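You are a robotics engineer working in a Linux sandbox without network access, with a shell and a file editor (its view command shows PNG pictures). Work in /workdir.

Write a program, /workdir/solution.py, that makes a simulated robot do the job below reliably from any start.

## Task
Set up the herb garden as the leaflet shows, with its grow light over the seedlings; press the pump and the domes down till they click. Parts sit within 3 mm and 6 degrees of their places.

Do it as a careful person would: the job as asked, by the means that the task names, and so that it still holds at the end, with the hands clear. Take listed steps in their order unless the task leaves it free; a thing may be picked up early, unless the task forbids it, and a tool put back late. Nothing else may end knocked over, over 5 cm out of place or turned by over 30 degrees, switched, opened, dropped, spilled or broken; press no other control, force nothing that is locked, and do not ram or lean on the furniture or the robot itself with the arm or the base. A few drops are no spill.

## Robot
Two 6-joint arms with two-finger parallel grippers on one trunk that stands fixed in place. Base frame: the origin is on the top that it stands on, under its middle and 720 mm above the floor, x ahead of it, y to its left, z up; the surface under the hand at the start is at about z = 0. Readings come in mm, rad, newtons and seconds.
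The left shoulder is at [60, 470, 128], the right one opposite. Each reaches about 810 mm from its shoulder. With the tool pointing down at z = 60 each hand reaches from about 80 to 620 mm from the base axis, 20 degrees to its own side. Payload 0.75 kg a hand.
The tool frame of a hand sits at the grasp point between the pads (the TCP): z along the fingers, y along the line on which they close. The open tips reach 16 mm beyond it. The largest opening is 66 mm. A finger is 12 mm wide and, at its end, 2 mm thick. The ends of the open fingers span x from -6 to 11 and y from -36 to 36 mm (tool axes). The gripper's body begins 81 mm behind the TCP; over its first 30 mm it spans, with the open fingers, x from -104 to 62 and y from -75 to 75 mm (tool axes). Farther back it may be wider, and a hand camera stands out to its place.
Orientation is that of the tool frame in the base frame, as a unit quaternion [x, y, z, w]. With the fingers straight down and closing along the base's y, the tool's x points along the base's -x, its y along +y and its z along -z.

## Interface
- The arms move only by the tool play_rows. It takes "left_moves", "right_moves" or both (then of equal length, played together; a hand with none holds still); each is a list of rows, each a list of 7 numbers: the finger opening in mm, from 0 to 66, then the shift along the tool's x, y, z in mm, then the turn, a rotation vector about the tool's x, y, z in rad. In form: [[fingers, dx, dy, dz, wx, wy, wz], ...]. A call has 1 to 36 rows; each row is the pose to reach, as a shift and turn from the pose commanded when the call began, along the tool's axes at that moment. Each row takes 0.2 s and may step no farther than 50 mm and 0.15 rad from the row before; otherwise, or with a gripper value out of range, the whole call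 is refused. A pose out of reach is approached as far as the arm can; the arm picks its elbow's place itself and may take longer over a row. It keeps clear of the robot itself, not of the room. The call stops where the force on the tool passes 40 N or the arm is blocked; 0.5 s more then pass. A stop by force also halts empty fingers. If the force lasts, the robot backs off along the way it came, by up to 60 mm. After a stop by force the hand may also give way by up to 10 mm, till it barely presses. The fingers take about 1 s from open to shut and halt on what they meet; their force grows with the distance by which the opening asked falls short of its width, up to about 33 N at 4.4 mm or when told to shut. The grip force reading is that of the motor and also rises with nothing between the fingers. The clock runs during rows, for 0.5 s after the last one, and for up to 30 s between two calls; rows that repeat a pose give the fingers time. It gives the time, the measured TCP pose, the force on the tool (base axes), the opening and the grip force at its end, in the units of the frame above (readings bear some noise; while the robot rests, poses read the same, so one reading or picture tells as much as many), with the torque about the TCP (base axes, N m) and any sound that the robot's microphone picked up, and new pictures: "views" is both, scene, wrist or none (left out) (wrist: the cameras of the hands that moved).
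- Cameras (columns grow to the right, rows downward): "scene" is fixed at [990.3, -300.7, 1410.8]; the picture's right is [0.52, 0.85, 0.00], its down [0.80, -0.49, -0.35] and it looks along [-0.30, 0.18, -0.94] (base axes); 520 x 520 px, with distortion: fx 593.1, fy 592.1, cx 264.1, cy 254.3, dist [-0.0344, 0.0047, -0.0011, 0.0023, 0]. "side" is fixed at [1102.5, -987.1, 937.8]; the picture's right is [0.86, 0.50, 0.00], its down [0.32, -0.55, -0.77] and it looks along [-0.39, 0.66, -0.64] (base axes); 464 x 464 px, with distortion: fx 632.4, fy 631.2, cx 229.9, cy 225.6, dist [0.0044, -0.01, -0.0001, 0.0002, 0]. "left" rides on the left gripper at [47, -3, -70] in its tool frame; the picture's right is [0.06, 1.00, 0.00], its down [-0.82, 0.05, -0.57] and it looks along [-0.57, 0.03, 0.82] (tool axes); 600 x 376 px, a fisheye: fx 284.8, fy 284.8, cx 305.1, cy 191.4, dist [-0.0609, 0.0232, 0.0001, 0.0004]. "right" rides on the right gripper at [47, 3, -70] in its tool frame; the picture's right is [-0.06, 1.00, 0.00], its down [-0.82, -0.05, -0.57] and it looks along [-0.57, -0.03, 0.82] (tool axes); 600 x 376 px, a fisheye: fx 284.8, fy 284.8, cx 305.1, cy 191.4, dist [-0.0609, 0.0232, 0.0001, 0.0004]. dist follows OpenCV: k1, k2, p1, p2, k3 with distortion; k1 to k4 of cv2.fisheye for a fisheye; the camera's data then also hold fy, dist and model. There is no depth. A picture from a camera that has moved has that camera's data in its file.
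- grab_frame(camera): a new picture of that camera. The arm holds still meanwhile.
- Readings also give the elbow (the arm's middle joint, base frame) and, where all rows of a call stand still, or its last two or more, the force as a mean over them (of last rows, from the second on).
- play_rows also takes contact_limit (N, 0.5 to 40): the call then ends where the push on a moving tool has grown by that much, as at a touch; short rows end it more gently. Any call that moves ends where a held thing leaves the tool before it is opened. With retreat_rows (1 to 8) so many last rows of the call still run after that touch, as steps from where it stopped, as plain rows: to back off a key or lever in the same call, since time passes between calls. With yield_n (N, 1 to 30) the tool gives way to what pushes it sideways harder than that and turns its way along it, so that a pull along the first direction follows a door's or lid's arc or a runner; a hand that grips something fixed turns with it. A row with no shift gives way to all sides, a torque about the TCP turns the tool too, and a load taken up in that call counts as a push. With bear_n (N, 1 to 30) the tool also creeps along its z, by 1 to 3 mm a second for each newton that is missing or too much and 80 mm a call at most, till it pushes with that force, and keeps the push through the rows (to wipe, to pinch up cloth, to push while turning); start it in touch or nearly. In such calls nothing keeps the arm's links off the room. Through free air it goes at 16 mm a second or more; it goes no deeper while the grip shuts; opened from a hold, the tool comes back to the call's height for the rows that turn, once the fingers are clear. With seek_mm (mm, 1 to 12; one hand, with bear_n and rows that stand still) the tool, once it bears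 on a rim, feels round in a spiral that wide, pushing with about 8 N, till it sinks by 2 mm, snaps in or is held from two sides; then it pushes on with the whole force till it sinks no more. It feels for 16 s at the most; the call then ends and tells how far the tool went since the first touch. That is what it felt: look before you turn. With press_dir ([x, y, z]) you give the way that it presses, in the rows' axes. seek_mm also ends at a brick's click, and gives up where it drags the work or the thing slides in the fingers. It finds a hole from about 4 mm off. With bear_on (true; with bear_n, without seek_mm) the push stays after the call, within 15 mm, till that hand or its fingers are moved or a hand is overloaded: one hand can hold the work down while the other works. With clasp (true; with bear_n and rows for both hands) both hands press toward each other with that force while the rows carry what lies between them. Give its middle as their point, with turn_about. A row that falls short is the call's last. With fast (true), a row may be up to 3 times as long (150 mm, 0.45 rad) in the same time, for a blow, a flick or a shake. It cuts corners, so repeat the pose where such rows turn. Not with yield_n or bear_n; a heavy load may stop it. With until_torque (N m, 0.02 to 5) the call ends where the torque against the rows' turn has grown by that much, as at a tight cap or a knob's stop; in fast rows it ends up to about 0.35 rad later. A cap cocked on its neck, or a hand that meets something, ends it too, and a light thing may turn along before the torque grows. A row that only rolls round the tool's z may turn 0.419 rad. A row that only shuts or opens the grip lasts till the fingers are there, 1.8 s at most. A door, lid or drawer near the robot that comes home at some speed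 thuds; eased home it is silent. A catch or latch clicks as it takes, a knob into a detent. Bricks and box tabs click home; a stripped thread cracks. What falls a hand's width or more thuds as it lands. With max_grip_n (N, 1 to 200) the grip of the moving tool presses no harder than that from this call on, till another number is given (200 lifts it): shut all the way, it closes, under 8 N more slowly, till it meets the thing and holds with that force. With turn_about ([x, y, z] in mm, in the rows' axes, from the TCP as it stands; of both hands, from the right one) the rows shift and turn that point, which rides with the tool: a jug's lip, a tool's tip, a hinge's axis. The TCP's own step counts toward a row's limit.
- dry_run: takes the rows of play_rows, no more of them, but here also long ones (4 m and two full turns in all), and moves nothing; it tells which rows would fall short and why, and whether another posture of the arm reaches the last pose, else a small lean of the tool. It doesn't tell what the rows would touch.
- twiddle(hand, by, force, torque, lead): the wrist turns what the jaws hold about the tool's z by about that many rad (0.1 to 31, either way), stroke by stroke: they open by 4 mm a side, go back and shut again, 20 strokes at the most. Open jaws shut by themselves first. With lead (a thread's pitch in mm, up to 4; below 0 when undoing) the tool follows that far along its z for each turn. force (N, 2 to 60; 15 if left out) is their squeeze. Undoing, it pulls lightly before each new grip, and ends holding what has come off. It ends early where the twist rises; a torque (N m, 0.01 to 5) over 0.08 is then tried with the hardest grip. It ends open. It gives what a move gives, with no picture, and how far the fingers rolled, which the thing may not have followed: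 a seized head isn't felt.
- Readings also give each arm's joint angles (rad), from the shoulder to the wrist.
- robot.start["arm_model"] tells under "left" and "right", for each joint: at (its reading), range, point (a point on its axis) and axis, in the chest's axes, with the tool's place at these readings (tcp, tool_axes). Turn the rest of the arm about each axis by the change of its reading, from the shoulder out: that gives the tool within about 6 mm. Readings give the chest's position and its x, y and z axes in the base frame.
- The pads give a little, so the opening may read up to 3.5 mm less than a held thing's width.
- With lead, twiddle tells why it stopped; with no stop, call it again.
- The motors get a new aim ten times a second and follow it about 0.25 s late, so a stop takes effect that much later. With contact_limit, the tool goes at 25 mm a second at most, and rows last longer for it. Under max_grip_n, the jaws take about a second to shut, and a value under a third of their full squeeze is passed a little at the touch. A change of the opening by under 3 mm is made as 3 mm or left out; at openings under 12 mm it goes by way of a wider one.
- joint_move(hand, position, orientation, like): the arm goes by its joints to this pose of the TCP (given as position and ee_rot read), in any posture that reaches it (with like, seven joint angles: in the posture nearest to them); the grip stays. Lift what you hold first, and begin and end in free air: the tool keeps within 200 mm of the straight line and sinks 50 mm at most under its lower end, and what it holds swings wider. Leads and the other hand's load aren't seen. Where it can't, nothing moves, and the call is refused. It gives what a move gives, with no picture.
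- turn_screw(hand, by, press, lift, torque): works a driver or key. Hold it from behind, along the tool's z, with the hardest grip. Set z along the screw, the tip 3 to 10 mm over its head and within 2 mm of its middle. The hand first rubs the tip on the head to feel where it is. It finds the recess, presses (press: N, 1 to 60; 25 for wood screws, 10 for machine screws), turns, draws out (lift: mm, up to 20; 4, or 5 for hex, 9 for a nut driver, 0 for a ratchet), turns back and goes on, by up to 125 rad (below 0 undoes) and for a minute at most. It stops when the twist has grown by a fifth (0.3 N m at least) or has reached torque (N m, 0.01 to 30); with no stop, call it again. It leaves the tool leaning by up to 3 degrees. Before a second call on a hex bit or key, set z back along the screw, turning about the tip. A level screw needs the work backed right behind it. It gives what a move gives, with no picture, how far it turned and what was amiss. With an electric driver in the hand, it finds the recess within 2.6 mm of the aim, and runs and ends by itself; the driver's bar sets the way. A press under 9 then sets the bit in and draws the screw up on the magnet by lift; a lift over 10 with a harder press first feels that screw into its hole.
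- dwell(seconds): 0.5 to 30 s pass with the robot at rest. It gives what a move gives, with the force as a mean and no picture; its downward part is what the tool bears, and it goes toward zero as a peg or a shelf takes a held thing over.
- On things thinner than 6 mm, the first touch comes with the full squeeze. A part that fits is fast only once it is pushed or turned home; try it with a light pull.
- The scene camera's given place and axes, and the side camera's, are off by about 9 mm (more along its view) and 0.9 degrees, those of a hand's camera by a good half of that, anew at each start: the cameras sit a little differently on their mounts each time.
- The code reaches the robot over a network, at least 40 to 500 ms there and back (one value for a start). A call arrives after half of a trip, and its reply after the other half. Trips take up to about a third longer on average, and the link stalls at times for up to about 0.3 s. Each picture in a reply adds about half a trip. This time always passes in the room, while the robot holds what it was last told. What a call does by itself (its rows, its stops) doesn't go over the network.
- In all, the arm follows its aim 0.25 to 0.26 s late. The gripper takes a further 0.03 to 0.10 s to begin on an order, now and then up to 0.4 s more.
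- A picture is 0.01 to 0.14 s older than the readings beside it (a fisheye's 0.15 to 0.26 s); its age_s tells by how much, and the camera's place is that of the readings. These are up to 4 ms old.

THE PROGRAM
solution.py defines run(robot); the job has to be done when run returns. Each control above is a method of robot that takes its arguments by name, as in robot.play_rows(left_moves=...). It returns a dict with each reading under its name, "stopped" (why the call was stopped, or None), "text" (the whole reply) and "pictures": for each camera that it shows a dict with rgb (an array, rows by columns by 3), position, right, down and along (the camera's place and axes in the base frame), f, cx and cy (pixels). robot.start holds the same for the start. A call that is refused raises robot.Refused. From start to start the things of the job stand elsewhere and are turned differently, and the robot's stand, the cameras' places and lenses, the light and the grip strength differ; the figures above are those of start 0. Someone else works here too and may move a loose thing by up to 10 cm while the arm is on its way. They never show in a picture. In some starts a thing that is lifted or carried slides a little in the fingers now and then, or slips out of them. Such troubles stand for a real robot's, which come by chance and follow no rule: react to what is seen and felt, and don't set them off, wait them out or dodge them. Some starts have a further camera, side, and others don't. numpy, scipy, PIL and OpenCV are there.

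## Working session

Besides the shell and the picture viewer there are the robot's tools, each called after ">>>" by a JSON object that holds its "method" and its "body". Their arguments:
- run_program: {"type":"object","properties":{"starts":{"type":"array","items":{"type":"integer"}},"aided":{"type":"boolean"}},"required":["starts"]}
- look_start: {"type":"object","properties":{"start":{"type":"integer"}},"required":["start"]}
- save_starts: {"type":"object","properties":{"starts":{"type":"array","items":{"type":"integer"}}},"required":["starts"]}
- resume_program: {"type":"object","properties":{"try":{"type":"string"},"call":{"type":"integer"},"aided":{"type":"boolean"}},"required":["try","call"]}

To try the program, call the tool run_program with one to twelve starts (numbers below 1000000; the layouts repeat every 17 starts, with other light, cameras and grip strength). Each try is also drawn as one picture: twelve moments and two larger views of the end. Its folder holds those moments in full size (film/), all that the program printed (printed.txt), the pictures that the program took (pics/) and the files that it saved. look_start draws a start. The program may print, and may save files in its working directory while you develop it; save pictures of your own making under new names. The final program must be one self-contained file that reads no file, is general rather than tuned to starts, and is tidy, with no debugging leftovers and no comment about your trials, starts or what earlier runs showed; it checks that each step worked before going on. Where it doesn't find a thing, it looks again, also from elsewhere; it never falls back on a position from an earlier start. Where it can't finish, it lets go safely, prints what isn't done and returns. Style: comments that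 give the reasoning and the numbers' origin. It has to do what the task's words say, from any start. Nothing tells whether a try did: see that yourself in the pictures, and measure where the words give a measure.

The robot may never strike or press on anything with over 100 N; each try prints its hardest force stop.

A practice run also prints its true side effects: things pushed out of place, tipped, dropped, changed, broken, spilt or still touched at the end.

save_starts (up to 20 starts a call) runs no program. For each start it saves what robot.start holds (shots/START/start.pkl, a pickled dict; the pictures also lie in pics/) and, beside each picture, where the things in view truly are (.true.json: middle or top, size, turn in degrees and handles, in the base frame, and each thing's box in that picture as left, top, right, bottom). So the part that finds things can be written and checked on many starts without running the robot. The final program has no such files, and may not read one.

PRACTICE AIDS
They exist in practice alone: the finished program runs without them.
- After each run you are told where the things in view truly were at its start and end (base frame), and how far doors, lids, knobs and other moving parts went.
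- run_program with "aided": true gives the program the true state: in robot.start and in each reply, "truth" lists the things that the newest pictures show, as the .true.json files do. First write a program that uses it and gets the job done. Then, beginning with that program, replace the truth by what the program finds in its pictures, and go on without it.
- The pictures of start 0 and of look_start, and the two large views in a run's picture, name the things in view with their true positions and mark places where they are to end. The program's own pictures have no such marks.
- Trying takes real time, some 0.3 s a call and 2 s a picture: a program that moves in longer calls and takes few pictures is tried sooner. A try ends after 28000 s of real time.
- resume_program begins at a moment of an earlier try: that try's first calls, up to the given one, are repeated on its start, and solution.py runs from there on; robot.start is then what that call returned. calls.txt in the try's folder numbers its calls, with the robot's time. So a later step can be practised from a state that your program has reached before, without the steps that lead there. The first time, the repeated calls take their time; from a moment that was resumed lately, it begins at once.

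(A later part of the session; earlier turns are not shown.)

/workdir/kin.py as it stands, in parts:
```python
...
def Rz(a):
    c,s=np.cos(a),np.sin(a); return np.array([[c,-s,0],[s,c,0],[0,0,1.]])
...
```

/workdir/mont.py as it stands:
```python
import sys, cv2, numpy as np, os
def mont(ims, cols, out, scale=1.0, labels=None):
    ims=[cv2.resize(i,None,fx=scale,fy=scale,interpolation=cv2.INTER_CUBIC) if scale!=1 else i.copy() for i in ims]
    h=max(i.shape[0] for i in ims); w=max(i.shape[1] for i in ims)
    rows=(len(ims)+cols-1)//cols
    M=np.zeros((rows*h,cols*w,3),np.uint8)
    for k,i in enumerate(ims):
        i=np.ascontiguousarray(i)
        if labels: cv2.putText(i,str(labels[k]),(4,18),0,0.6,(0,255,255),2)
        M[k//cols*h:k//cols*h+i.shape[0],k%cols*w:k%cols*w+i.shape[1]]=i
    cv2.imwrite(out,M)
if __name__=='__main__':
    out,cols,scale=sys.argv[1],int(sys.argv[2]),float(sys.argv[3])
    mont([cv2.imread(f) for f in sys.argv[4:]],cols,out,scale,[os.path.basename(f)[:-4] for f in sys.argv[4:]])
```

View /workdir/view/a.png

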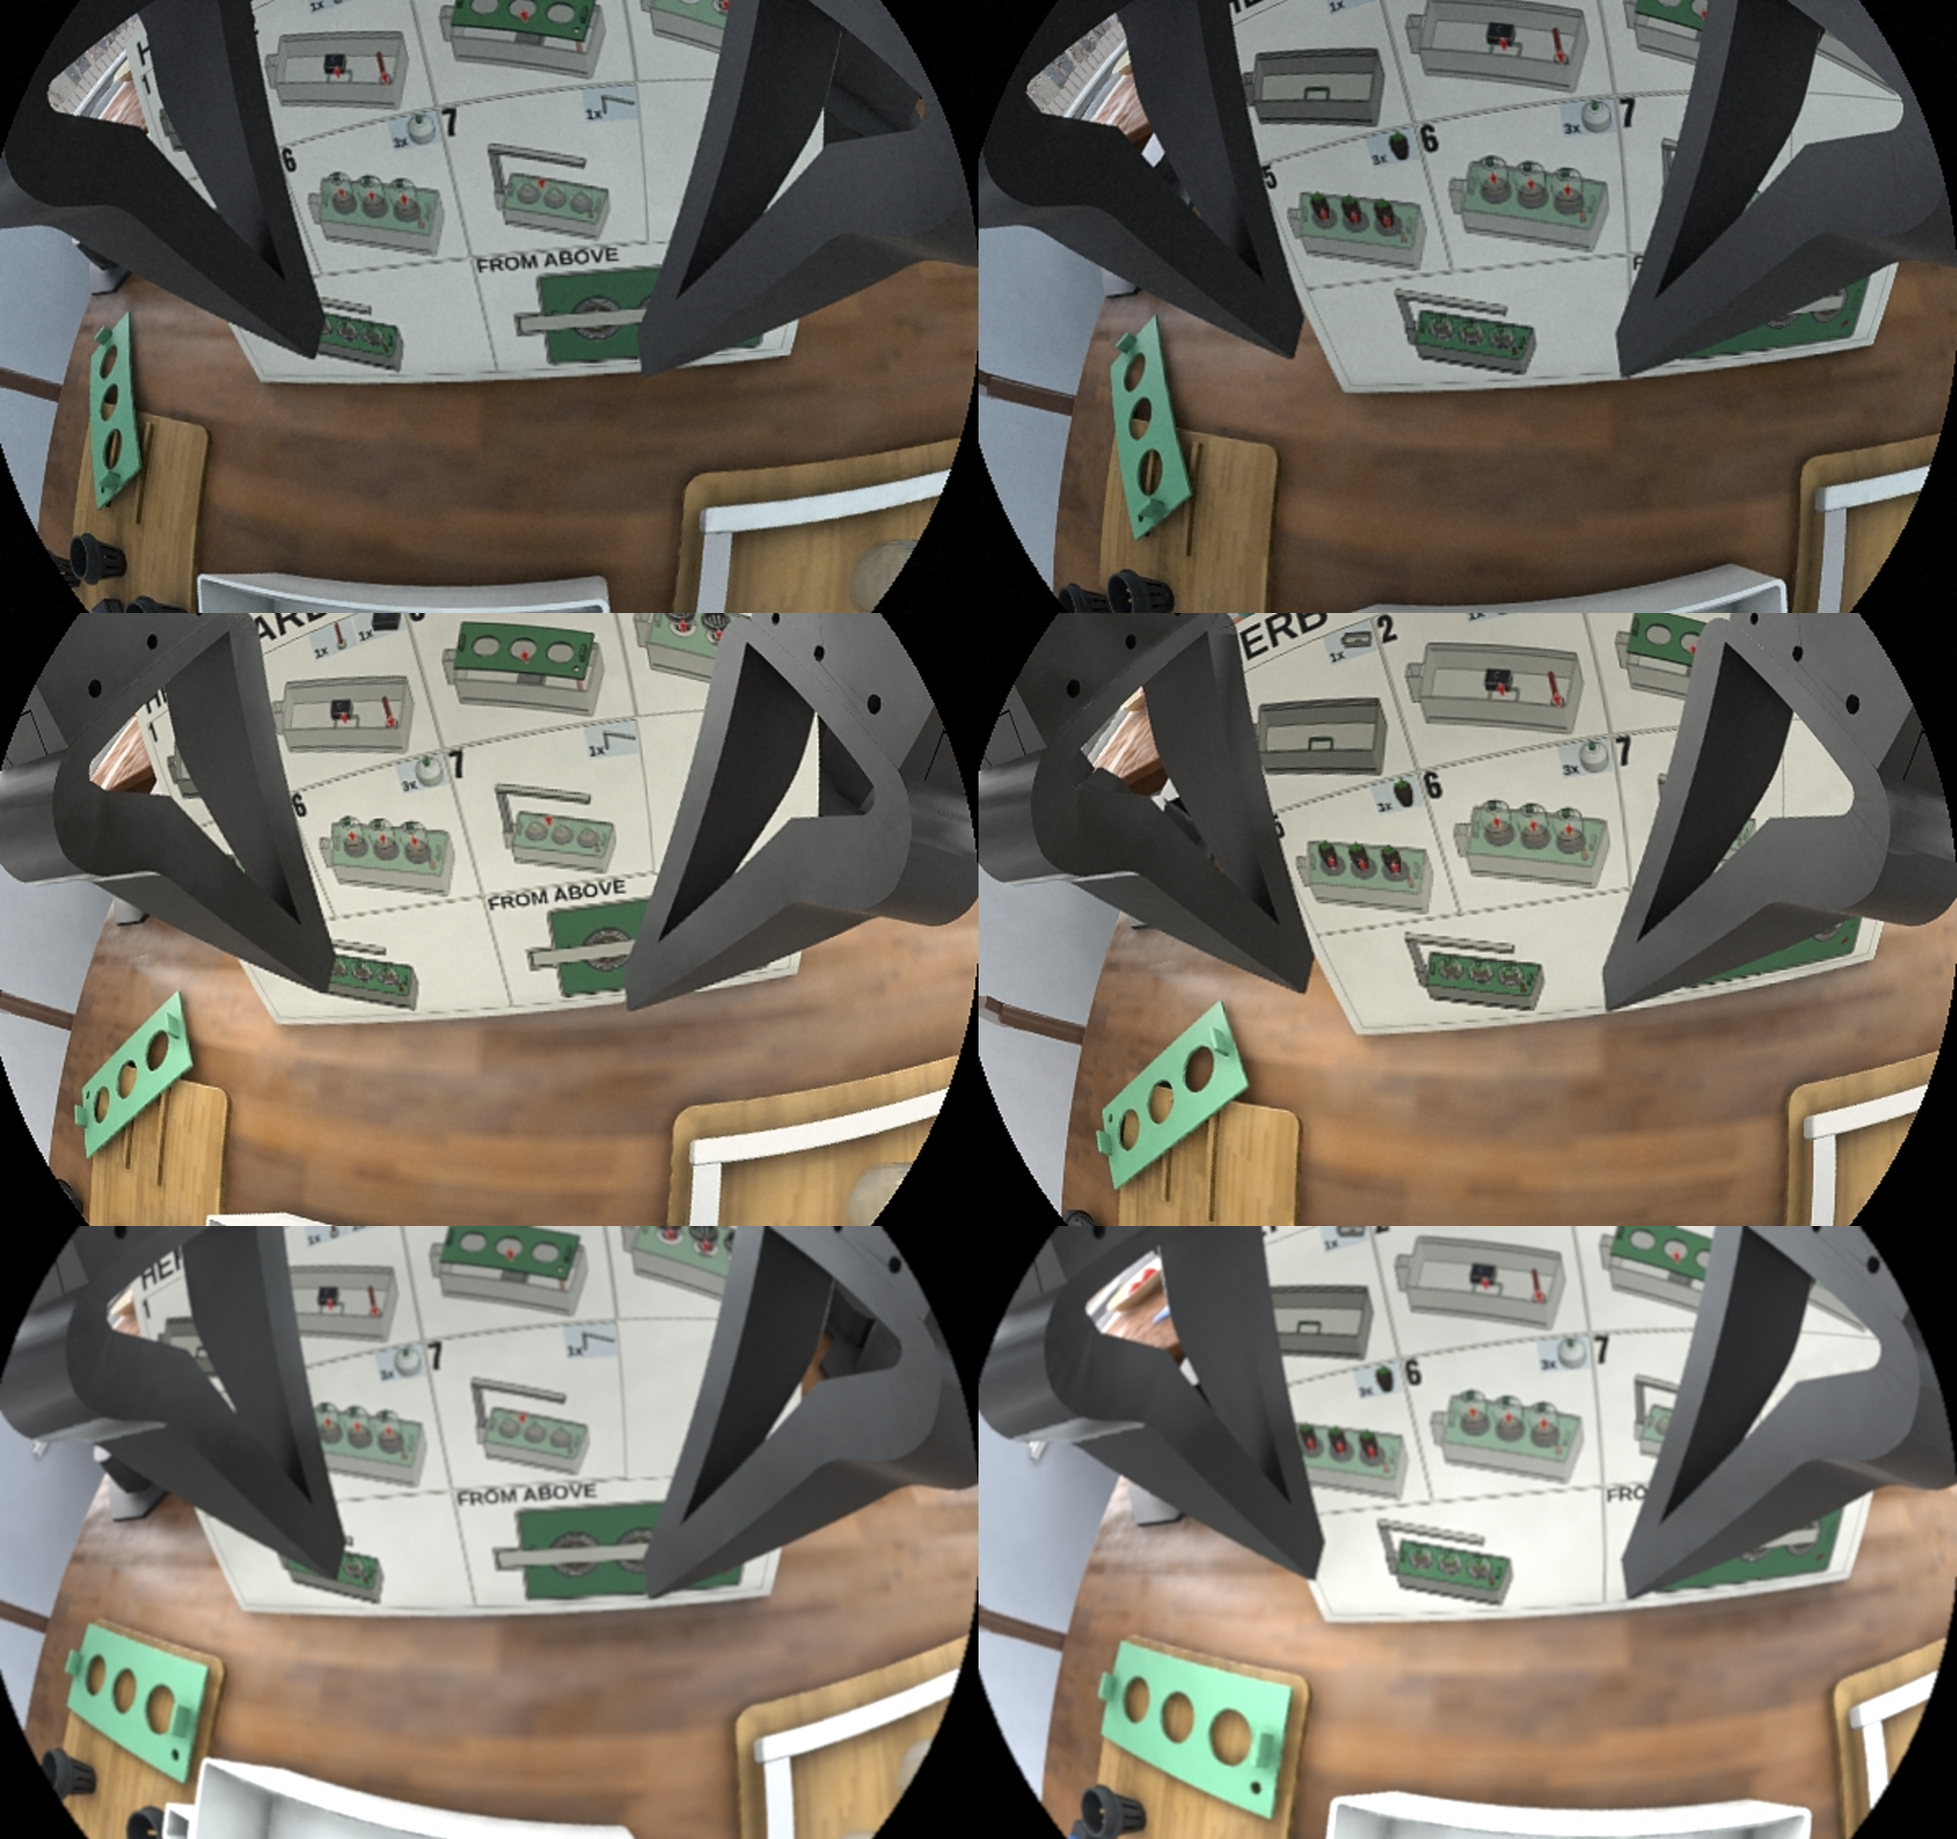

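```bash
cd /workdir; ls -la --time-style=full-iso runs/003_start3 runs/003_start7 runs/003_start13 | grep -v '^total'; ls -lat --time-style=full-iso runs/003_start3/pics | head -4; tail -2 runs/003_start3/calls.txt; ps aux | head -20
```

```text
runs/003_start13:
drwxr-xr-x 4 agent agent     4096 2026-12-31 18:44:03.447217589 +0000 .
drwxr-xr-x 7 agent agent     4096 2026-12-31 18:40:34.523209953 +0000 ..
-rw-r--r-- 1 agent agent     1844 1970-01-01 00:00:00.000000000 +0000 calls.txt
drwxr-xr-x 2 agent agent     4096 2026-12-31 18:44:03.435217588 +0000 film
-rw-r--r-- 1 agent agent  1304679 1970-01-01 00:00:00.000000000 +0000 film.png
-rw-r--r-- 1 agent agent 61596643 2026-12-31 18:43:54.955217278 +0000 log.pkl
drwxr-xr-x 2 agent agent    12288 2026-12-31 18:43:53.275131571 +0000 pics
-rw-r--r-- 1 agent agent     9978 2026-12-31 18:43:54.923703213 +0000 printed.txt
-rw-r--r-- 1 agent agent     3061 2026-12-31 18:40:33.797731121 +0000 solution.py

runs/003_start3:
drwxr-xr-x 4 agent agent 4096 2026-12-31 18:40:34.005039199 +0000 .
drwxr-xr-x 7 agent agent 4096 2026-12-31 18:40:34.523209953 +0000 ..
drwxr-xr-x 2 agent agent 4096 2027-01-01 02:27:13.948233309 +0000 .link
drwxr-xr-x 2 agent agent 4096 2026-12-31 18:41:23.900852455 +0000 pics
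-rw-r--r-- 1 agent agent 2392 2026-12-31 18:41:23.907211758 +0000 printed.txt
-rw-r--r-- 1 agent agent 3061 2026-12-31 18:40:33.577450234 +0000 solution.py

runs/003_start7:
drwxr-xr-x 4 agent agent     4096 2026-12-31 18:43:39.487216713 +0000 .
drwxr-xr-x 7 agent agent     4096 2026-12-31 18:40:34.523209953 +0000 ..
-rw-r--r-- 1 agent agent     1835 1970-01-01 00:00:00.000000000 +0000 calls.txt
drwxr-xr-x 2 agent agent     4096 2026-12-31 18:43:39.475216713 +0000 film
-rw-r--r-- 1 agent agent  1305420 1970-01-01 00:00:00.000000000 +0000 film.png
-rw-r--r-- 1 agent agent 61596620 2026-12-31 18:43:30.835216397 +0000 log.pkl
drwxr-xr-x 2 agent agent    12288 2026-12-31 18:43:29.155308529 +0000 pics
-rw-r--r-- 1 agent agent     9933 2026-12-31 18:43:30.707216392 +0000 printed.txt
-rw-r--r-- 1 agent agent     3061 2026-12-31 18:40:34.527922808 +0000 solution.py
total 8580
drwxr-xr-x 2 agent agent   4096 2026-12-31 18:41:23.900852455 +0000 .
drwxr-xr-x 4 agent agent   4096 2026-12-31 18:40:34.005039199 +0000 ..
-rw-r--r-- 1 agent agent    270 1970-01-01 00:00:00.000000000 +0000 000_left.json
USER       PID %CPU %MEM    VSZ   RSS TTY      STAT START   TIME COMMAND
root         1  0.2  0.3  64728 12808 ?        S<Ll  2026   1:02 /process_api --firecracker-init --addr 0.0.0.0:2024 --max-ws-buffer-size 32768 --block-local-connections --log-vsock-port 5002 --control-vsock-port 5001 --listen-vsock-port 2024 --tcp-readiness-only --auth-required
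root         2  0.0  0.0      0     0 ?        S     2026   0:00 [kthreadd]
root         3  0.0  0.0      0     0 ?        S     2026   0:00 [pool_workqueue_release]
root         4  0.0  0.0      0     0 ?        I<    2026   0:00 [kworker/R-rcu_gp]
root         5  0.0  0.0      0     0 ?        I<    2026   0:00 [kworker/R-sync_wq]
root         6  0.0  0.0      0     0 ?        I<    2026   0:00 [kworker/R-kvfree_rcu_reclaim]
root         7  0.0  0.0      0     0 ?        I<    2026   0:00 [kworker/R-slub_flushwq]
root         8  0.0  0.0      0     0 ?        I<    2026   0:00 [kworker/R-netns]
root        10  0.0  0.0      0     0 ?        I<    2026   0:00 [kworker/0:0H-kblockd]
root        11  0.0  0.0      0     0 ?        I     2026   0:01 [kworker/0:1-virtio_vsock]
root        12  0.0  0.0      0     0 ?        I     2026   0:00 [kworker/u8:0-ipv6_addrconf]
root        13  0.0  0.0      0     0 ?        I<    2026   0:00 [kworker/R-mm_percpu_wq]
root        14  0.0  0.0      0     0 ?        S     2026   0:00 [ksoftirqd/0]
root        15  0.0  0.0      0     0 ?        R     2026   0:00 [rcu_preempt]
root        16  0.0  0.0      0     0 ?        S     2026   0:00 [rcu_exp_par_gp_kthread_worker/0]
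root        17  0.0  0.0      0     0 ?        S     2026   0:00 [rcu_exp_gp_kthread_worker]
root        18  0.0  0.0      0     0 ?        S     2026   0:00 [migration/0]
root        19  0.0  0.0      0     0 ?        I<    2026   0:00 [kworker/R-vmap_drain]
root        20  0.0  0.0      0     0 ?        I<    2026   0:00 [kworker/R-vmap_drain_helpers]tail: cannot open 'runs/003_start3/calls.txt' for reading: No such file or directory
```

```bash
cd /workdir
cat > vis.py <<'EOF'
import numpy as np, cv2
from scipy.spatial.transform import Rotation as Rot
class Cam:
    def __init__(s,pic):
        s.rgb=pic['rgb']; s.f=np.array([pic['f'],pic.get('fy',pic['f'])]); s.c=np.array([pic['cx'],pic['cy']])
        s.k=np.array(pic['dist']); s.fish=pic['model']=='fisheye'
        s.R=Rot.from_matrix(np.array([pic['right'],pic['down'],pic['along']]).T).as_matrix(); s.p=np.array(pic['position'],float)
    def proj_c(s,X):
        k=s.k
        if s.fish:
            r=np.hypot(X[...,0],X[...,1])+1e-9; t=np.arctan2(r,X[...,2]); t2=t*t
            d=t*(1+t2*(k[0]+t2*(k[1]+t2*(k[2]+t2*k[3]))))
            return X[...,:2]*(d/r)[...,None]*s.f+s.c
        x=X[...,0]/X[...,2]; y=X[...,1]/X[...,2]; r=x*x+y*y; g=1+r*(k[0]+r*(k[1]+r*k[4]))
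        return np.stack([x*g+2*k[2]*x*y+k[3]*(r+2*x*x),y*g+k[2]*(r+2*y*y)+2*k[3]*x*y],-1)*s.f+s.c
    def proj(s,P): return s.proj_c((np.asarray(P,float)-s.p)@s.R)
    def ray_c(s,uv):
        m=(np.asarray(uv,float)-s.c)/s.f; k=s.k
        if s.fish:
            d=np.linalg.norm(m,axis=-1)+1e-9; t=d.copy()
            for _ in range(12):
                t2=t*t; t=d/(1+t2*(k[0]+t2*(k[1]+t2*(k[2]+t2*k[3]))))
            return np.concatenate([m*(np.sin(t)/d)[...,None],np.cos(t)[...,None]],-1)
        X=np.concatenate([m,np.ones(m.shape[:-1]+(1,))],-1)
        for _ in range(8): X[...,:2]+=m-(s.proj_c(X)-s.c)/s.f
        return X/np.linalg.norm(X,axis=-1,keepdims=True)
    def ray(s,uv): return s.ray_c(uv)@s.R.T
    def on_z(s,uv,z):
        r=s.ray(uv); return s.p+r*((z-s.p[2])/r[...,2])[...,None]
EOF
python3 -c "
import pickle,cv2,numpy as np
from mont import mont
from vis import *
from kin import *
ims=[]
L=pickle.load(open(f'runs/003_start13/log.pkl','rb'))
t=[t for t in L[0]['out']['truth'] if 'tank' in t['name']][0]
R=Rz(np.radians(t['yaw'])); c=np.array(t['centre']); c[2]=0
def line(a,b): return np.linspace(a,b,60)
pts=np.vstack([line([-111,y,z],[139,y,z]) for y in(-57.5,57.5) for z in (0,85)]+[line([x,-57.5,z],[x,57.5,z]) for x in(-111,139) for z in (0,85)])@R.T+c
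l=[e for e in L if e['side'] and e['side'] in e['out']['pictures']]
for e in l[1:80:7]:
    cam=Cam(e['out']['pictures'][e['side']]); im=cam.rgb[:,:,::-1].copy()
    for u in cam.proj(pts): cv2.circle(im,(int(u[0]),int(u[1])),0,(255,0,255),1)
    ims.append(im)
mont(ims,3,'view/a.png',1.1)
"
```

```text
(no output)
```

View /workdir/view/a.png

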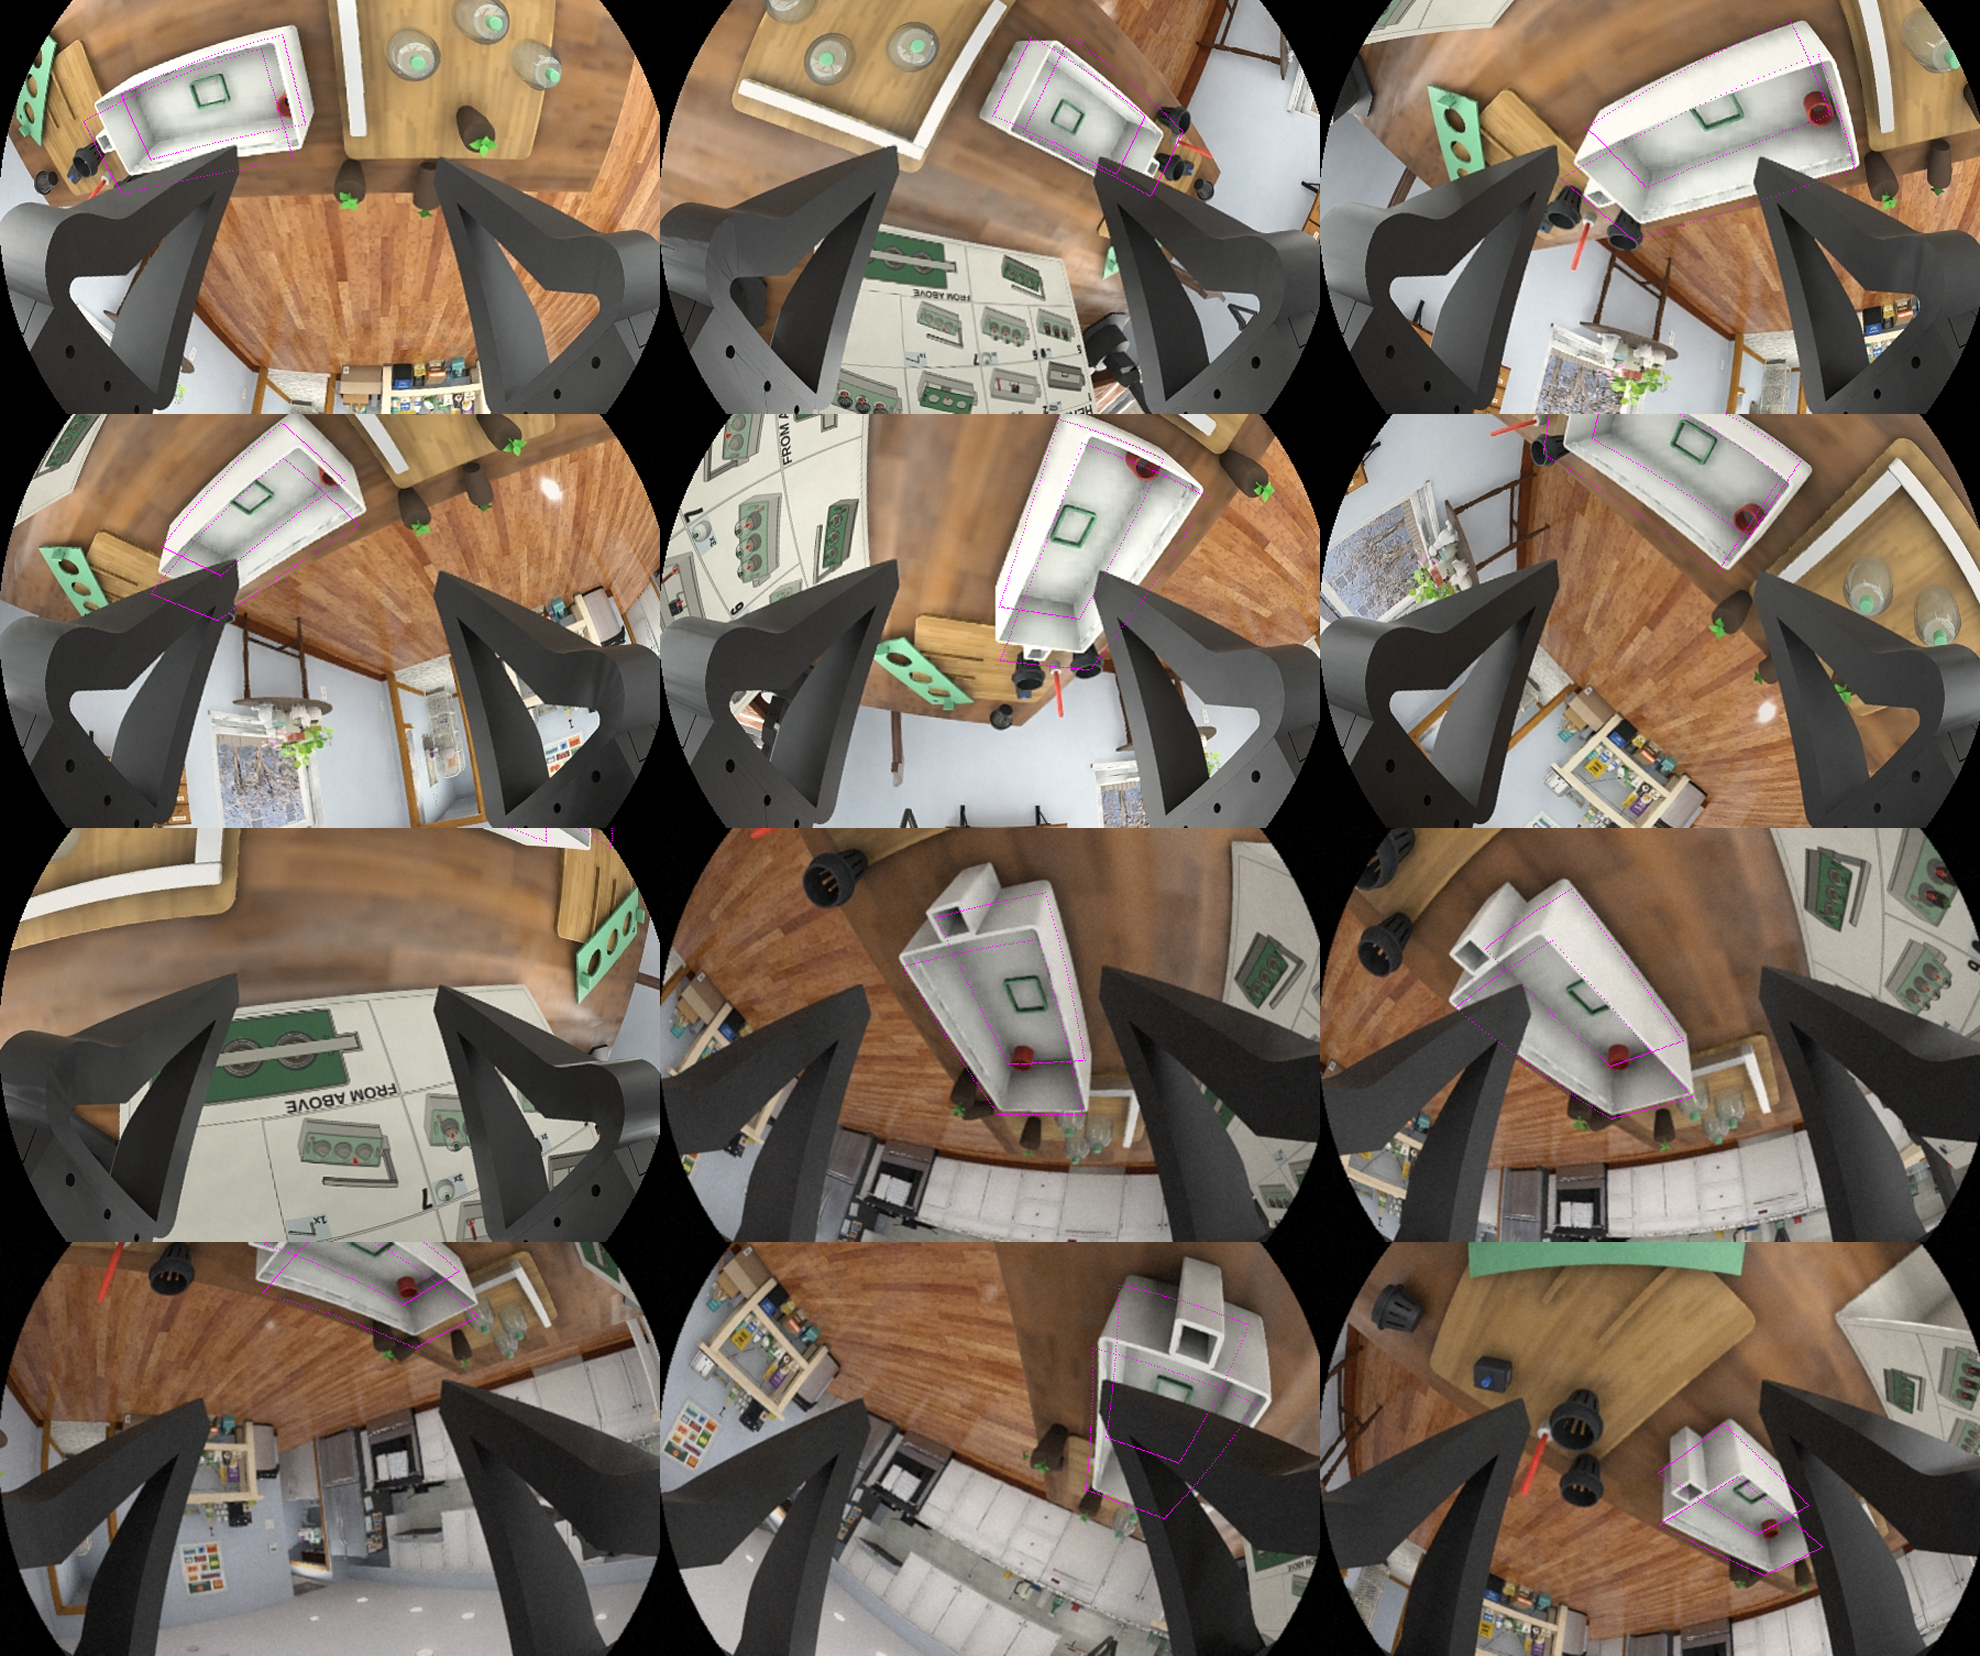

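```bash
cd /workdir; python3 -c "
import pickle,cv2,numpy as np
from mont import mont
from vis import *
from kin import *
ims=[];lab=[]
for s in range(17):
    d=pickle.load(open(f'shots/{s}/start.pkl','rb'))
    o=str(s)
    for side in('left','right'):
        c=Cam(d['pictures'][side]); R=Rot.from_quat(d[side+'_ee_rot']).as_matrix(); p=np.array(d[side+'_position'])
        o+=f' | {np.round(R.T@(c.p-p))} along {np.round(R.T@c.R[:,2],2)} right {np.round(R.T@c.R[:,0],2)} c{c.c} '
        im=c.rgb[:,:,::-1].copy()
        for y in(-33,33):
          for x in(-6,11):
            u=c.proj(p+R@[x,y,16]); cv2.circle(im,(int(u[0]),int(u[1])),3,(255,0,255),-1)
        if side=='right' or s<3: ims.append(im); lab.append(f'{s}{side}')
    print(o)
mont(ims,5,'view/a.png',.66,lab)
"
```

```text
0 | [ 47.  -2. -69.] along [-0.57  0.03  0.82] right [ 0.06  1.   -0.  ] c[305.1 191.4]  | [ 47.   4. -70.] along [-0.57 -0.04  0.82] right [-0.06  1.    0.  ] c[305.1 191.4] 
1 | [ 48.  -2. -69.] along [-0.57  0.03  0.82] right [0.06 1.   0.  ] c[305.1 191.4]  | [ 48.   3. -70.] along [-0.57 -0.04  0.82] right [-0.06  1.    0.  ] c[305.1 191.4] 
2 | [ 48.  -3. -69.] along [-0.57  0.03  0.82] right [ 0.06  1.   -0.  ] c[305.1 191.4]  | [ 47.   2. -71.] along [-0.57 -0.04  0.82] right [-0.06  1.    0.  ] c[305.1 191.4] 
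3 | [ 47.  -3. -69.] along [-0.57  0.03  0.82] right [0.06 1.   0.  ] c[305.1 191.4]  | [ 47.   3. -71.] along [-0.57 -0.03  0.82] right [-0.06  1.   -0.  ] c[305.1 191.4] 
4 | [ 47.  -3. -70.] along [-0.57  0.04  0.82] right [ 0.06  1.   -0.  ] c[305.1 191.4]  | [ 46.   3. -70.] along [-0.57 -0.04  0.82] right [-0.06  1.    0.  ] c[305.1 191.4] 
5 | [ 47.  -2. -69.] along [-0.57  0.03  0.82] right [0.06 1.   0.  ] c[305.1 191.4]  | [ 47.   4. -71.] along [-0.57 -0.03  0.82] right [-0.06  1.    0.  ] c[305.1 191.4] 
6 | [ 48.  -3. -69.] along [-0.57  0.03  0.82] right [0.06 1.   0.  ] c[305.1 191.4]  | [ 48.   2. -71.] along [-0.57 -0.04  0.82] right [-0.06  1.    0.  ] c[305.1 191.4] 
7 | [ 47.  -2. -69.] along [-0.57  0.03  0.82] right [ 0.06  1.   -0.  ] c[305.1 191.4]  | [ 48.   4. -70.] along [-0.57 -0.03  0.82] right [-0.06  1.   -0.  ] c[305.1 191.4] 
8 | [ 47.  -2. -69.] along [-0.57  0.03  0.82] right [ 0.06  1.   -0.  ] c[305.1 191.4]  | [ 48.   4. -71.] along [-0.57 -0.03  0.82] right [-0.06  1.   -0.  ] c[305.1 191.4] 
9 | [ 47.  -2. -69.] along [-0.57  0.03  0.82] right [0.06 1.   0.  ] c[305.1 191.4]  | [ 48.   4. -71.] along [-0.57 -0.03  0.82] right [-0.06  1.    0.  ] c[305.1 191.4] 
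10 | [ 47.  -2. -69.] along [-0.57  0.03  0.82] right [0.06 1.   0.  ] c[305.1 191.4]  | [ 47.   4. -71.] along [-0.57 -0.03  0.82] right [-0.06  1.   -0.  ] c[305.1 191.4] 
11 | [ 48.  -4. -69.] along [-0.57  0.03  0.82] right [0.06 1.   0.  ] c[305.1 191.4]  | [ 47.   2. -70.] along [-0.57 -0.04  0.82] right [-0.06  1.    0.  ] c[305.1 191.4] 
12 | [ 48.  -2. -69.] along [-0.57  0.03  0.82] right [0.06 1.   0.  ] c[305.1 191.4]  | [ 48.   3. -70.] along [-0.57 -0.03  0.82] right [-0.06  1.    0.  ] c[305.1 191.4] 
13 | [ 47.  -2. -70.] along [-0.57  0.04  0.82] right [ 0.06  1.   -0.  ] c[305.1 191.4]  | [ 47.   4. -70.] along [-0.57 -0.03  0.82] right [-0.06  1.   -0.  ] c[305.1 191.4] 
14 | [ 47.  -3. -69.] along [-0.57  0.03  0.82] right [0.06 1.   0.  ] c[305.1 191.4]  | [ 47.   2. -71.] along [-0.57 -0.03  0.82] right [-0.06  1.    0.  ] c[305.1 191.4] 
15 | [ 48.  -3. -69.] along [-0.58  0.04  0.82] right [ 0.06  1.   -0.  ] c[305.1 191.4]  | [ 48.   3. -71.] along [-0.57 -0.03  0.82] right [-0.06  1.   -0.  ] c[305.1 191.4] 
16 | [ 48.  -2. -69.] along [-0.57  0.03  0.82] right [0.06 1.   0.  ] c[305.1 191.4]  | [ 48.   3. -70.] along [-0.57 -0.04  0.82] right [-0.06  1.    0.  ] c[305.1 191.4] 
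```

View /workdir/view/a.png

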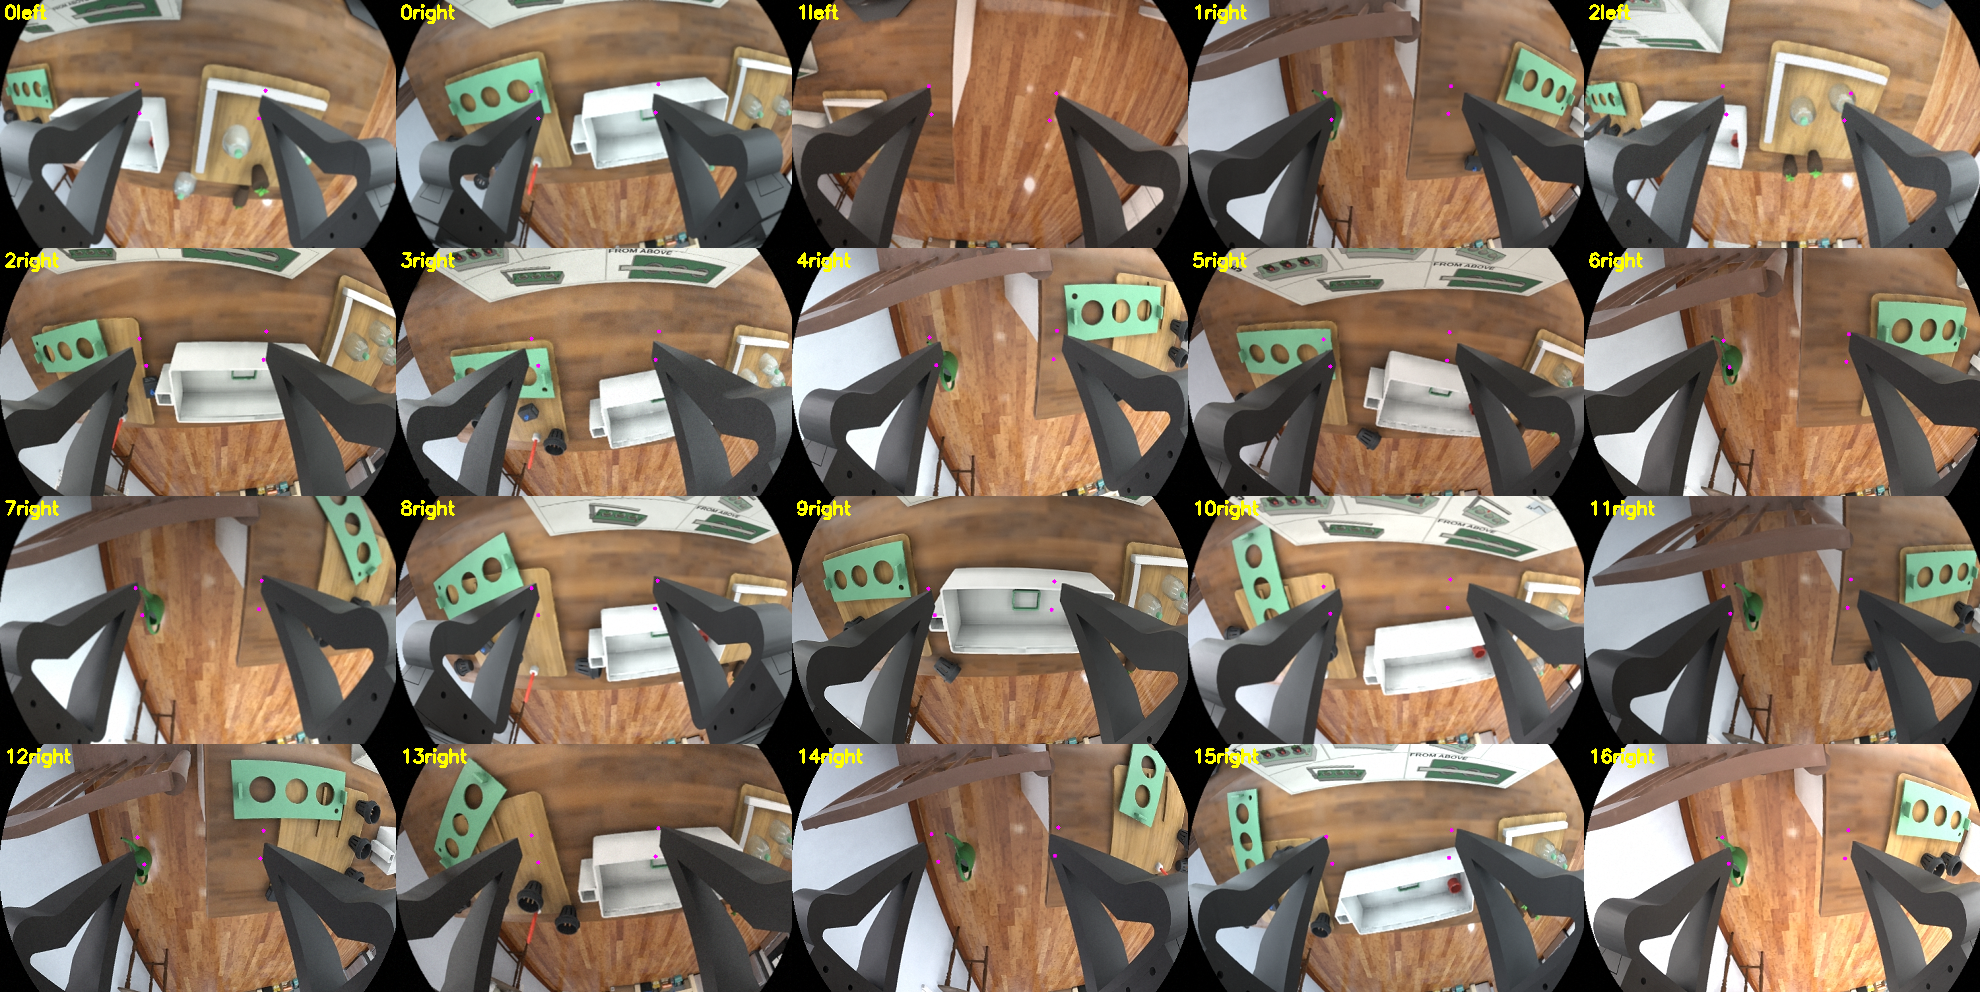

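```bash
cd /workdir; cat > ba.py <<'EOF'
import pickle,cv2,numpy as np,sys,time
from vis import *
from kin import *
import scipy.sparse as sp, scipy.sparse.linalg as spl
def skew(v):
    z=np.zeros(v.shape[:-1]); return np.stack([np.stack([z,-v[...,2],v[...,1]],-1),np.stack([v[...,2],z,-v[...,0]],-1),np.stack([-v[...,1],v[...,0],z],-1)],-2)
def main(run):
    L=pickle.load(open(run+'/log.pkl','rb'))
    E=[e for e in L if e['side'] and e['side'] in e['out']['pictures']]
    cams=[Cam(e['out']['pictures'][e['side']]) for e in E]
    masks={}
    for side in('left','right'):
        st=np.array([c.rgb.max(2) for c,e in zip(cams,E) if e['side']==side]).astype(float)
        st2=np.array([c.rgb.max(2)-c.rgb.min(2) for c,e in zip(cams,E) if e['side']==side]).astype(float)
        m=(np.percentile(st2,80,axis=0)<18)&(np.median(st,axis=0)<140)
        masks[side]=(1-cv2.dilate(m.astype(np.uint8),np.ones((9,9))))*255
    sift=cv2.SIFT_create(1500,contrastThreshold=0.015)
    F=[]
    for c,e in zip(cams,E):
        k,d=sift.detectAndCompute(cv2.cvtColor(c.rgb,cv2.COLOR_RGB2GRAY),masks[e['side']])
        uv=np.array([p.pt for p in k])-0.25; d=np.sqrt(d/d.sum(1,keepdims=True))
        F.append((c.ray_c(uv),d))
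    par={}
    def find(a):
        while par.setdefault(a,a)!=a:
            par[a]=par[par[a]]; a=par[a]
        return a
    for i in range(len(E)):
        for j in range(i):
            if cams[i].R[:,2]@cams[j].R[:,2]<0.4: continue
            S=F[i][1]@F[j][1].T; b=S.argmax(1); s1=S.max(1); S2=S.copy(); S2[np.arange(len(b)),b]=0; s2=S2.max(1)
            ok=(S.argmax(0)[b]==np.arange(len(b)))&((1-s1)<0.55*(1-s2))
            a=np.nonzero(ok)[0]; b=b[ok]
            ra=F[i][0][a]@cams[i].R.T; rb=F[j][0][b]@cams[j].R.T; t=cams[j].p-cams[i].p
            n=np.cross(t,ra); n/=np.linalg.norm(n,axis=1,keepdims=True)
            ok=(np.abs((n*rb).sum(1))<0.2)&(F[i][0][a][:,2]>.3)&(F[j][0][b][:,2]>.3); a=a[ok]; b=b[ok]
            if len(a)<15: continue
            pa=F[i][0][a]; pb=F[j][0][b]
            Em,inl=cv2.findEssentialMat(pa[:,:2]/pa[:,2:],pb[:,:2]/pb[:,2:],np.eye(3),cv2.RANSAC,0.999,0.004)
            if inl is None or inl.sum()<14: continue
            for x,y in zip(a[inl[:,0]>0],b[inl[:,0]>0]): par[find((i,x))]=find((j,y))
    T={}
    for k in list(par): T.setdefault(find(k),[]).append(k)
    T=[t for t in T.values() if len(t)>=3 and len({i for i,_ in t})==len(t)]
    ci=np.array([i for t in T for i,_ in t]); pi=np.array([n for n,t in enumerate(T) for _ in t]); ob=np.array([F[i][0][k] for t in T for i,k in t])
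    R0=np.array([c.R for c in cams]); p0=np.array([c.p for c in cams]); R=R0.copy(); p=p0.copy(); N=len(cams); M=len(T)
    # points: anchor + direction/inverse depth
    A=np.array([p0[t[0][0]] for t in T]); D=np.array([R0[t[0][0]]@F[t[0][0]][0][t[0][1]] for t in T]); rho=np.full(M,1/1500.)
    e1=np.cross(ob,[0,1,0.]); e1/=np.linalg.norm(e1,axis=1,keepdims=True); B=np.stack([e1,np.cross(ob,e1)],1)
    for it in range(45):
        sig=max(1.,15*0.85**it)/285
        v=D[pi]+rho[pi,None]*(A[pi]-p[ci]); nv=np.linalg.norm(v,axis=1)
        BR=B@R[ci].transpose(0,2,1)/nv[:,None,None]
        r=(BR@v[:,:,None])[:,:,0]; u=v/nv[:,None]; BP=BR-(BR@u[:,:,None])*u[:,None,:]
        d1=np.cross(D,[0.1,0.2,1]); d1/=np.linalg.norm(d1,axis=1,keepdims=True); DB=np.stack([d1,np.cross(D,d1)],2)
        Jc=np.concatenate([BR@skew(v),-BP*rho[pi,None,None]],2); Jp=np.concatenate([BP@DB[pi],BP@(A[pi]-p[ci])[:,:,None]],2)
        e=np.linalg.norm(r,axis=1); w=1/(1+(e/sig)**2)**2/sig**2*4
        Hpp=np.zeros((M,3,3)); np.add.at(Hpp,pi,w[:,None,None]*Jp.transpose(0,2,1)@Jp); Hpp+=np.diag([10,10,1e5]); gp=np.zeros((M,3)); np.add.at(gp,pi,w[:,None]*(r[:,None,:]@Jp)[:,0])
        Hcc=np.zeros((N,6,6)); np.add.at(Hcc,ci,w[:,None,None]*Jc.transpose(0,2,1)@Jc); gc=np.zeros((N,6)); np.add.at(gc,ci,w[:,None]*(r[:,None,:]@Jc)[:,0])
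        Hraw=Hcc.copy()
        W=np.diag([1/.06**2]*3+[1/10.**2]*3); Hcc+=W; gc+=np.c_[Rot.from_matrix(R@R0.transpose(0,2,1)).as_rotvec(),p-p0]@W
        X=w[:,None,None]*Jc.transpose(0,2,1)@Jp
        rows=np.broadcast_to((ci[:,None]*6+np.arange(6))[:,:,None],X.shape); cols=np.broadcast_to((pi[:,None]*3+np.arange(3))[:,None,:],X.shape)
        Hcp=sp.csr_matrix((X.ravel(),(rows.ravel(),cols.ravel())),shape=(6*N,3*M)); Hi=sp.block_diag(list(np.linalg.inv(Hpp)),format='csr')
        S=sp.block_diag(list(Hcc)).toarray()-(Hcp@Hi@Hcp.T).toarray()
        dc=-np.linalg.solve(S,gc.ravel()-Hcp@(Hi@gp.ravel())) if it>1 else np.zeros(6*N)
        dp=-(Hi@(gp.ravel()+Hcp.T@dc)).reshape(M,3); dc=dc.reshape(N,6)
        R=Rot.from_rotvec(dc[:,:3]).as_matrix()@R; p=p+dc[:,3:]; D=D+(DB@dp[:,:2,None])[:,:,0]; D/=np.linalg.norm(D,axis=1,keepdims=True); rho=np.clip(rho+dp[:,2],1e-5,1/60)
    print(run,N,M,len(ci),'med px',np.median(e)*285,'inl',(e<2/285).mean())
    cnt=np.bincount(ci[e<1.5/285],minlength=N); near=np.bincount(ci[(e<1.5/285)&(rho[pi]>1/600)],minlength=N)
    pickle.dump(dict(R=R,p=p,cnt=cnt,near=near,S=S,pts=A+D/rho[:,None],masks=masks),open(run+'/ba.pkl','wb'))
    return E,R,p,R0,p0,cnt,near
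if __name__=='__main__':
    for run in sys.argv[1:]:
        E,R,p,R0,p0,cnt,near=main(run)
        if run==sys.argv[1]:
          for k,e in list(enumerate(E))[::3]:
            print(e['side'],cnt[k],near[k],np.round(np.degrees(e['cmd'])),np.round(np.degrees(Rot.from_matrix(R[k]@R0[k].T).as_rotvec()),1),np.round(p[k]-p0[k],1))
EOF
time timeout 550 python3 ba.py runs/003_start13 runs/003_start7 runs/003_start9
```

```text
runs/003_start13 85 4365 29511 med px 0.3059221386433903 inl 0.9311443190674664
left 204 20 [ 0. -7. 88.  0. 99.  0.] [-1.  -1.8  1.3] [4.8 7.4 2.8]
left 407 25 [-35.  18.  60.  10.  89. -31.] [-2.9 -1.1  0.7] [ 0.9 -5.3  3.6]
left 412 88 [-48.  11.  73.   3.  70.  13.] [-3.8 -0.   0.9] [-4.2 -4.2  4.5]
left 327 114 [-51.  32.  45.  -9.  88.   2.] [-3.4  0.2  1.5] [-4.6 -7.3  5.4]
left 361 54 [-27.  -9.  94. -14.  67.   4.] [-2.9 -0.5  1.8] [-0.8  1.   6.3]
left 313 86 [-47.  15.  73.  -4.  75. -11.] [-3.3 -0.   1.5] [-4.5 -6.2  5.4]
left 446 44 [-25.  -6.  91.   1.  71. -20.] [-2.8 -1.1  1.2] [ 0.4 -0.2  5.8]
left 277 24 [-41. -11. 114.  17.  50. -25.] [-3.8 -0.3  0.5] [-6.1 -2.6  3.3]
left 248 144 [-56.  13.  75.  16.  74.  86.] [-4.2  0.4  0. ] [-2.9 -3.5  4.6]
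left 317 72 [-45.  19.  73.  10.  73.  63.] [-4.  -0.3  0.5] [-1.3 -3.6  0.7]
left 379 142 [-40.   9.  75.  -4.  84.  34.] [-3.3 -0.5  1.4] [-1.8 -2.1  2.6]
left 290 79 [-47.  12.  80.  -3.  70.  12.] [-3.5 -0.1  1.4] [-4.7 -4.5  3.4]
left 436 20 [-35.  -0.  91. -10.  55. -56.] [-3.1  0.   1.6] [-1.3 -2.6  9.8]
left 377 45 [-51.  22.  58.   6.  70. -42.] [-3.6  0.2  0.8] [-5.  -8.5  7.8]
left 168 143 [-57.  16.  67.  -2.  82. 123.] [-3.8  0.9  1.1] [-1.9 -4.2  7.2]
right 373 33 [ 52.   5.  94.  -8.  41. -16.] [ 0.6 -0.2 -1.1] [-1.2  7.4 -1.8]
right 309 72 [ 41.  14.  82.  29.  51. -61.] [-0.3  0.  -2.3] [-4.4  5.6 -3.9]
right 140 127 [  50.   30.   56.    7.   70. -131.] [ 0.1 -0.2 -2.1] [ -5.9  -4.  -13.4]
right 408 30 [43. -3. 92. -2. 52. 44.] [ 0.5 -0.6 -1.4] [9.5 0.6 0.5]
right 237 95 [ 46.  17.  74.  10.  76. -25.] [ 0.  -0.5 -2.1] [-4.   5.7 -7.8]
right 287 54 [ 36.  30.  44.  -3.  97. -15.] [-0.2 -0.9 -1.9] [  3.5   1.2 -10.6]
right 400 67 [44. -6. 96.  9. 48. -6.] [ 0.4 -0.3 -1.7] [1.2 6.1 1.8]
right 167 161 [  51.   31.   38.    0.  101. -116.] [-0.1 -0.6 -2.1] [-7.8 -4.1 -9.1]
right 454 32 [ 53.  15.  72. -10.  57.  18.] [ 0.8 -0.4 -1.1] [ 4.3  8.9 -0.9]
right 331 35 [ 30.  -8. 110.  10.  41. -73.] [-0.2 -0.4 -1.7] [-4.7 -1.2 -4.1]
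right 424 65 [38. 12. 78. 22. 56. -9.] [-0.1 -0.2 -2.2] [ 4.3  5.8 -3.2]
right 236 76 [ 32.  -0.  89.   1.  83. -17.] [-0.4 -0.9 -1.8] [-0.5 -0.8 -7.3]
right 279 94 [ 38.   8.  83.   6.  69. -23.] [-0.1 -0.6 -1.9] [-0.3  3.3 -6.7]
right 488 37 [ 40.  -9.  96. -15.  55.   0.] [ 0.5 -0.6 -0.9] [4.7 2.1 0.7]
runs/003_start7 85 4603 31347 med px 0.3242065825719906 inl 0.9345710913325039
runs/003_start9 85 4944 36619 med px 0.29557646353635014 inl 0.944810071274475
real	2m16.237s
user	3m41.753s
sys	0m4.445s
```

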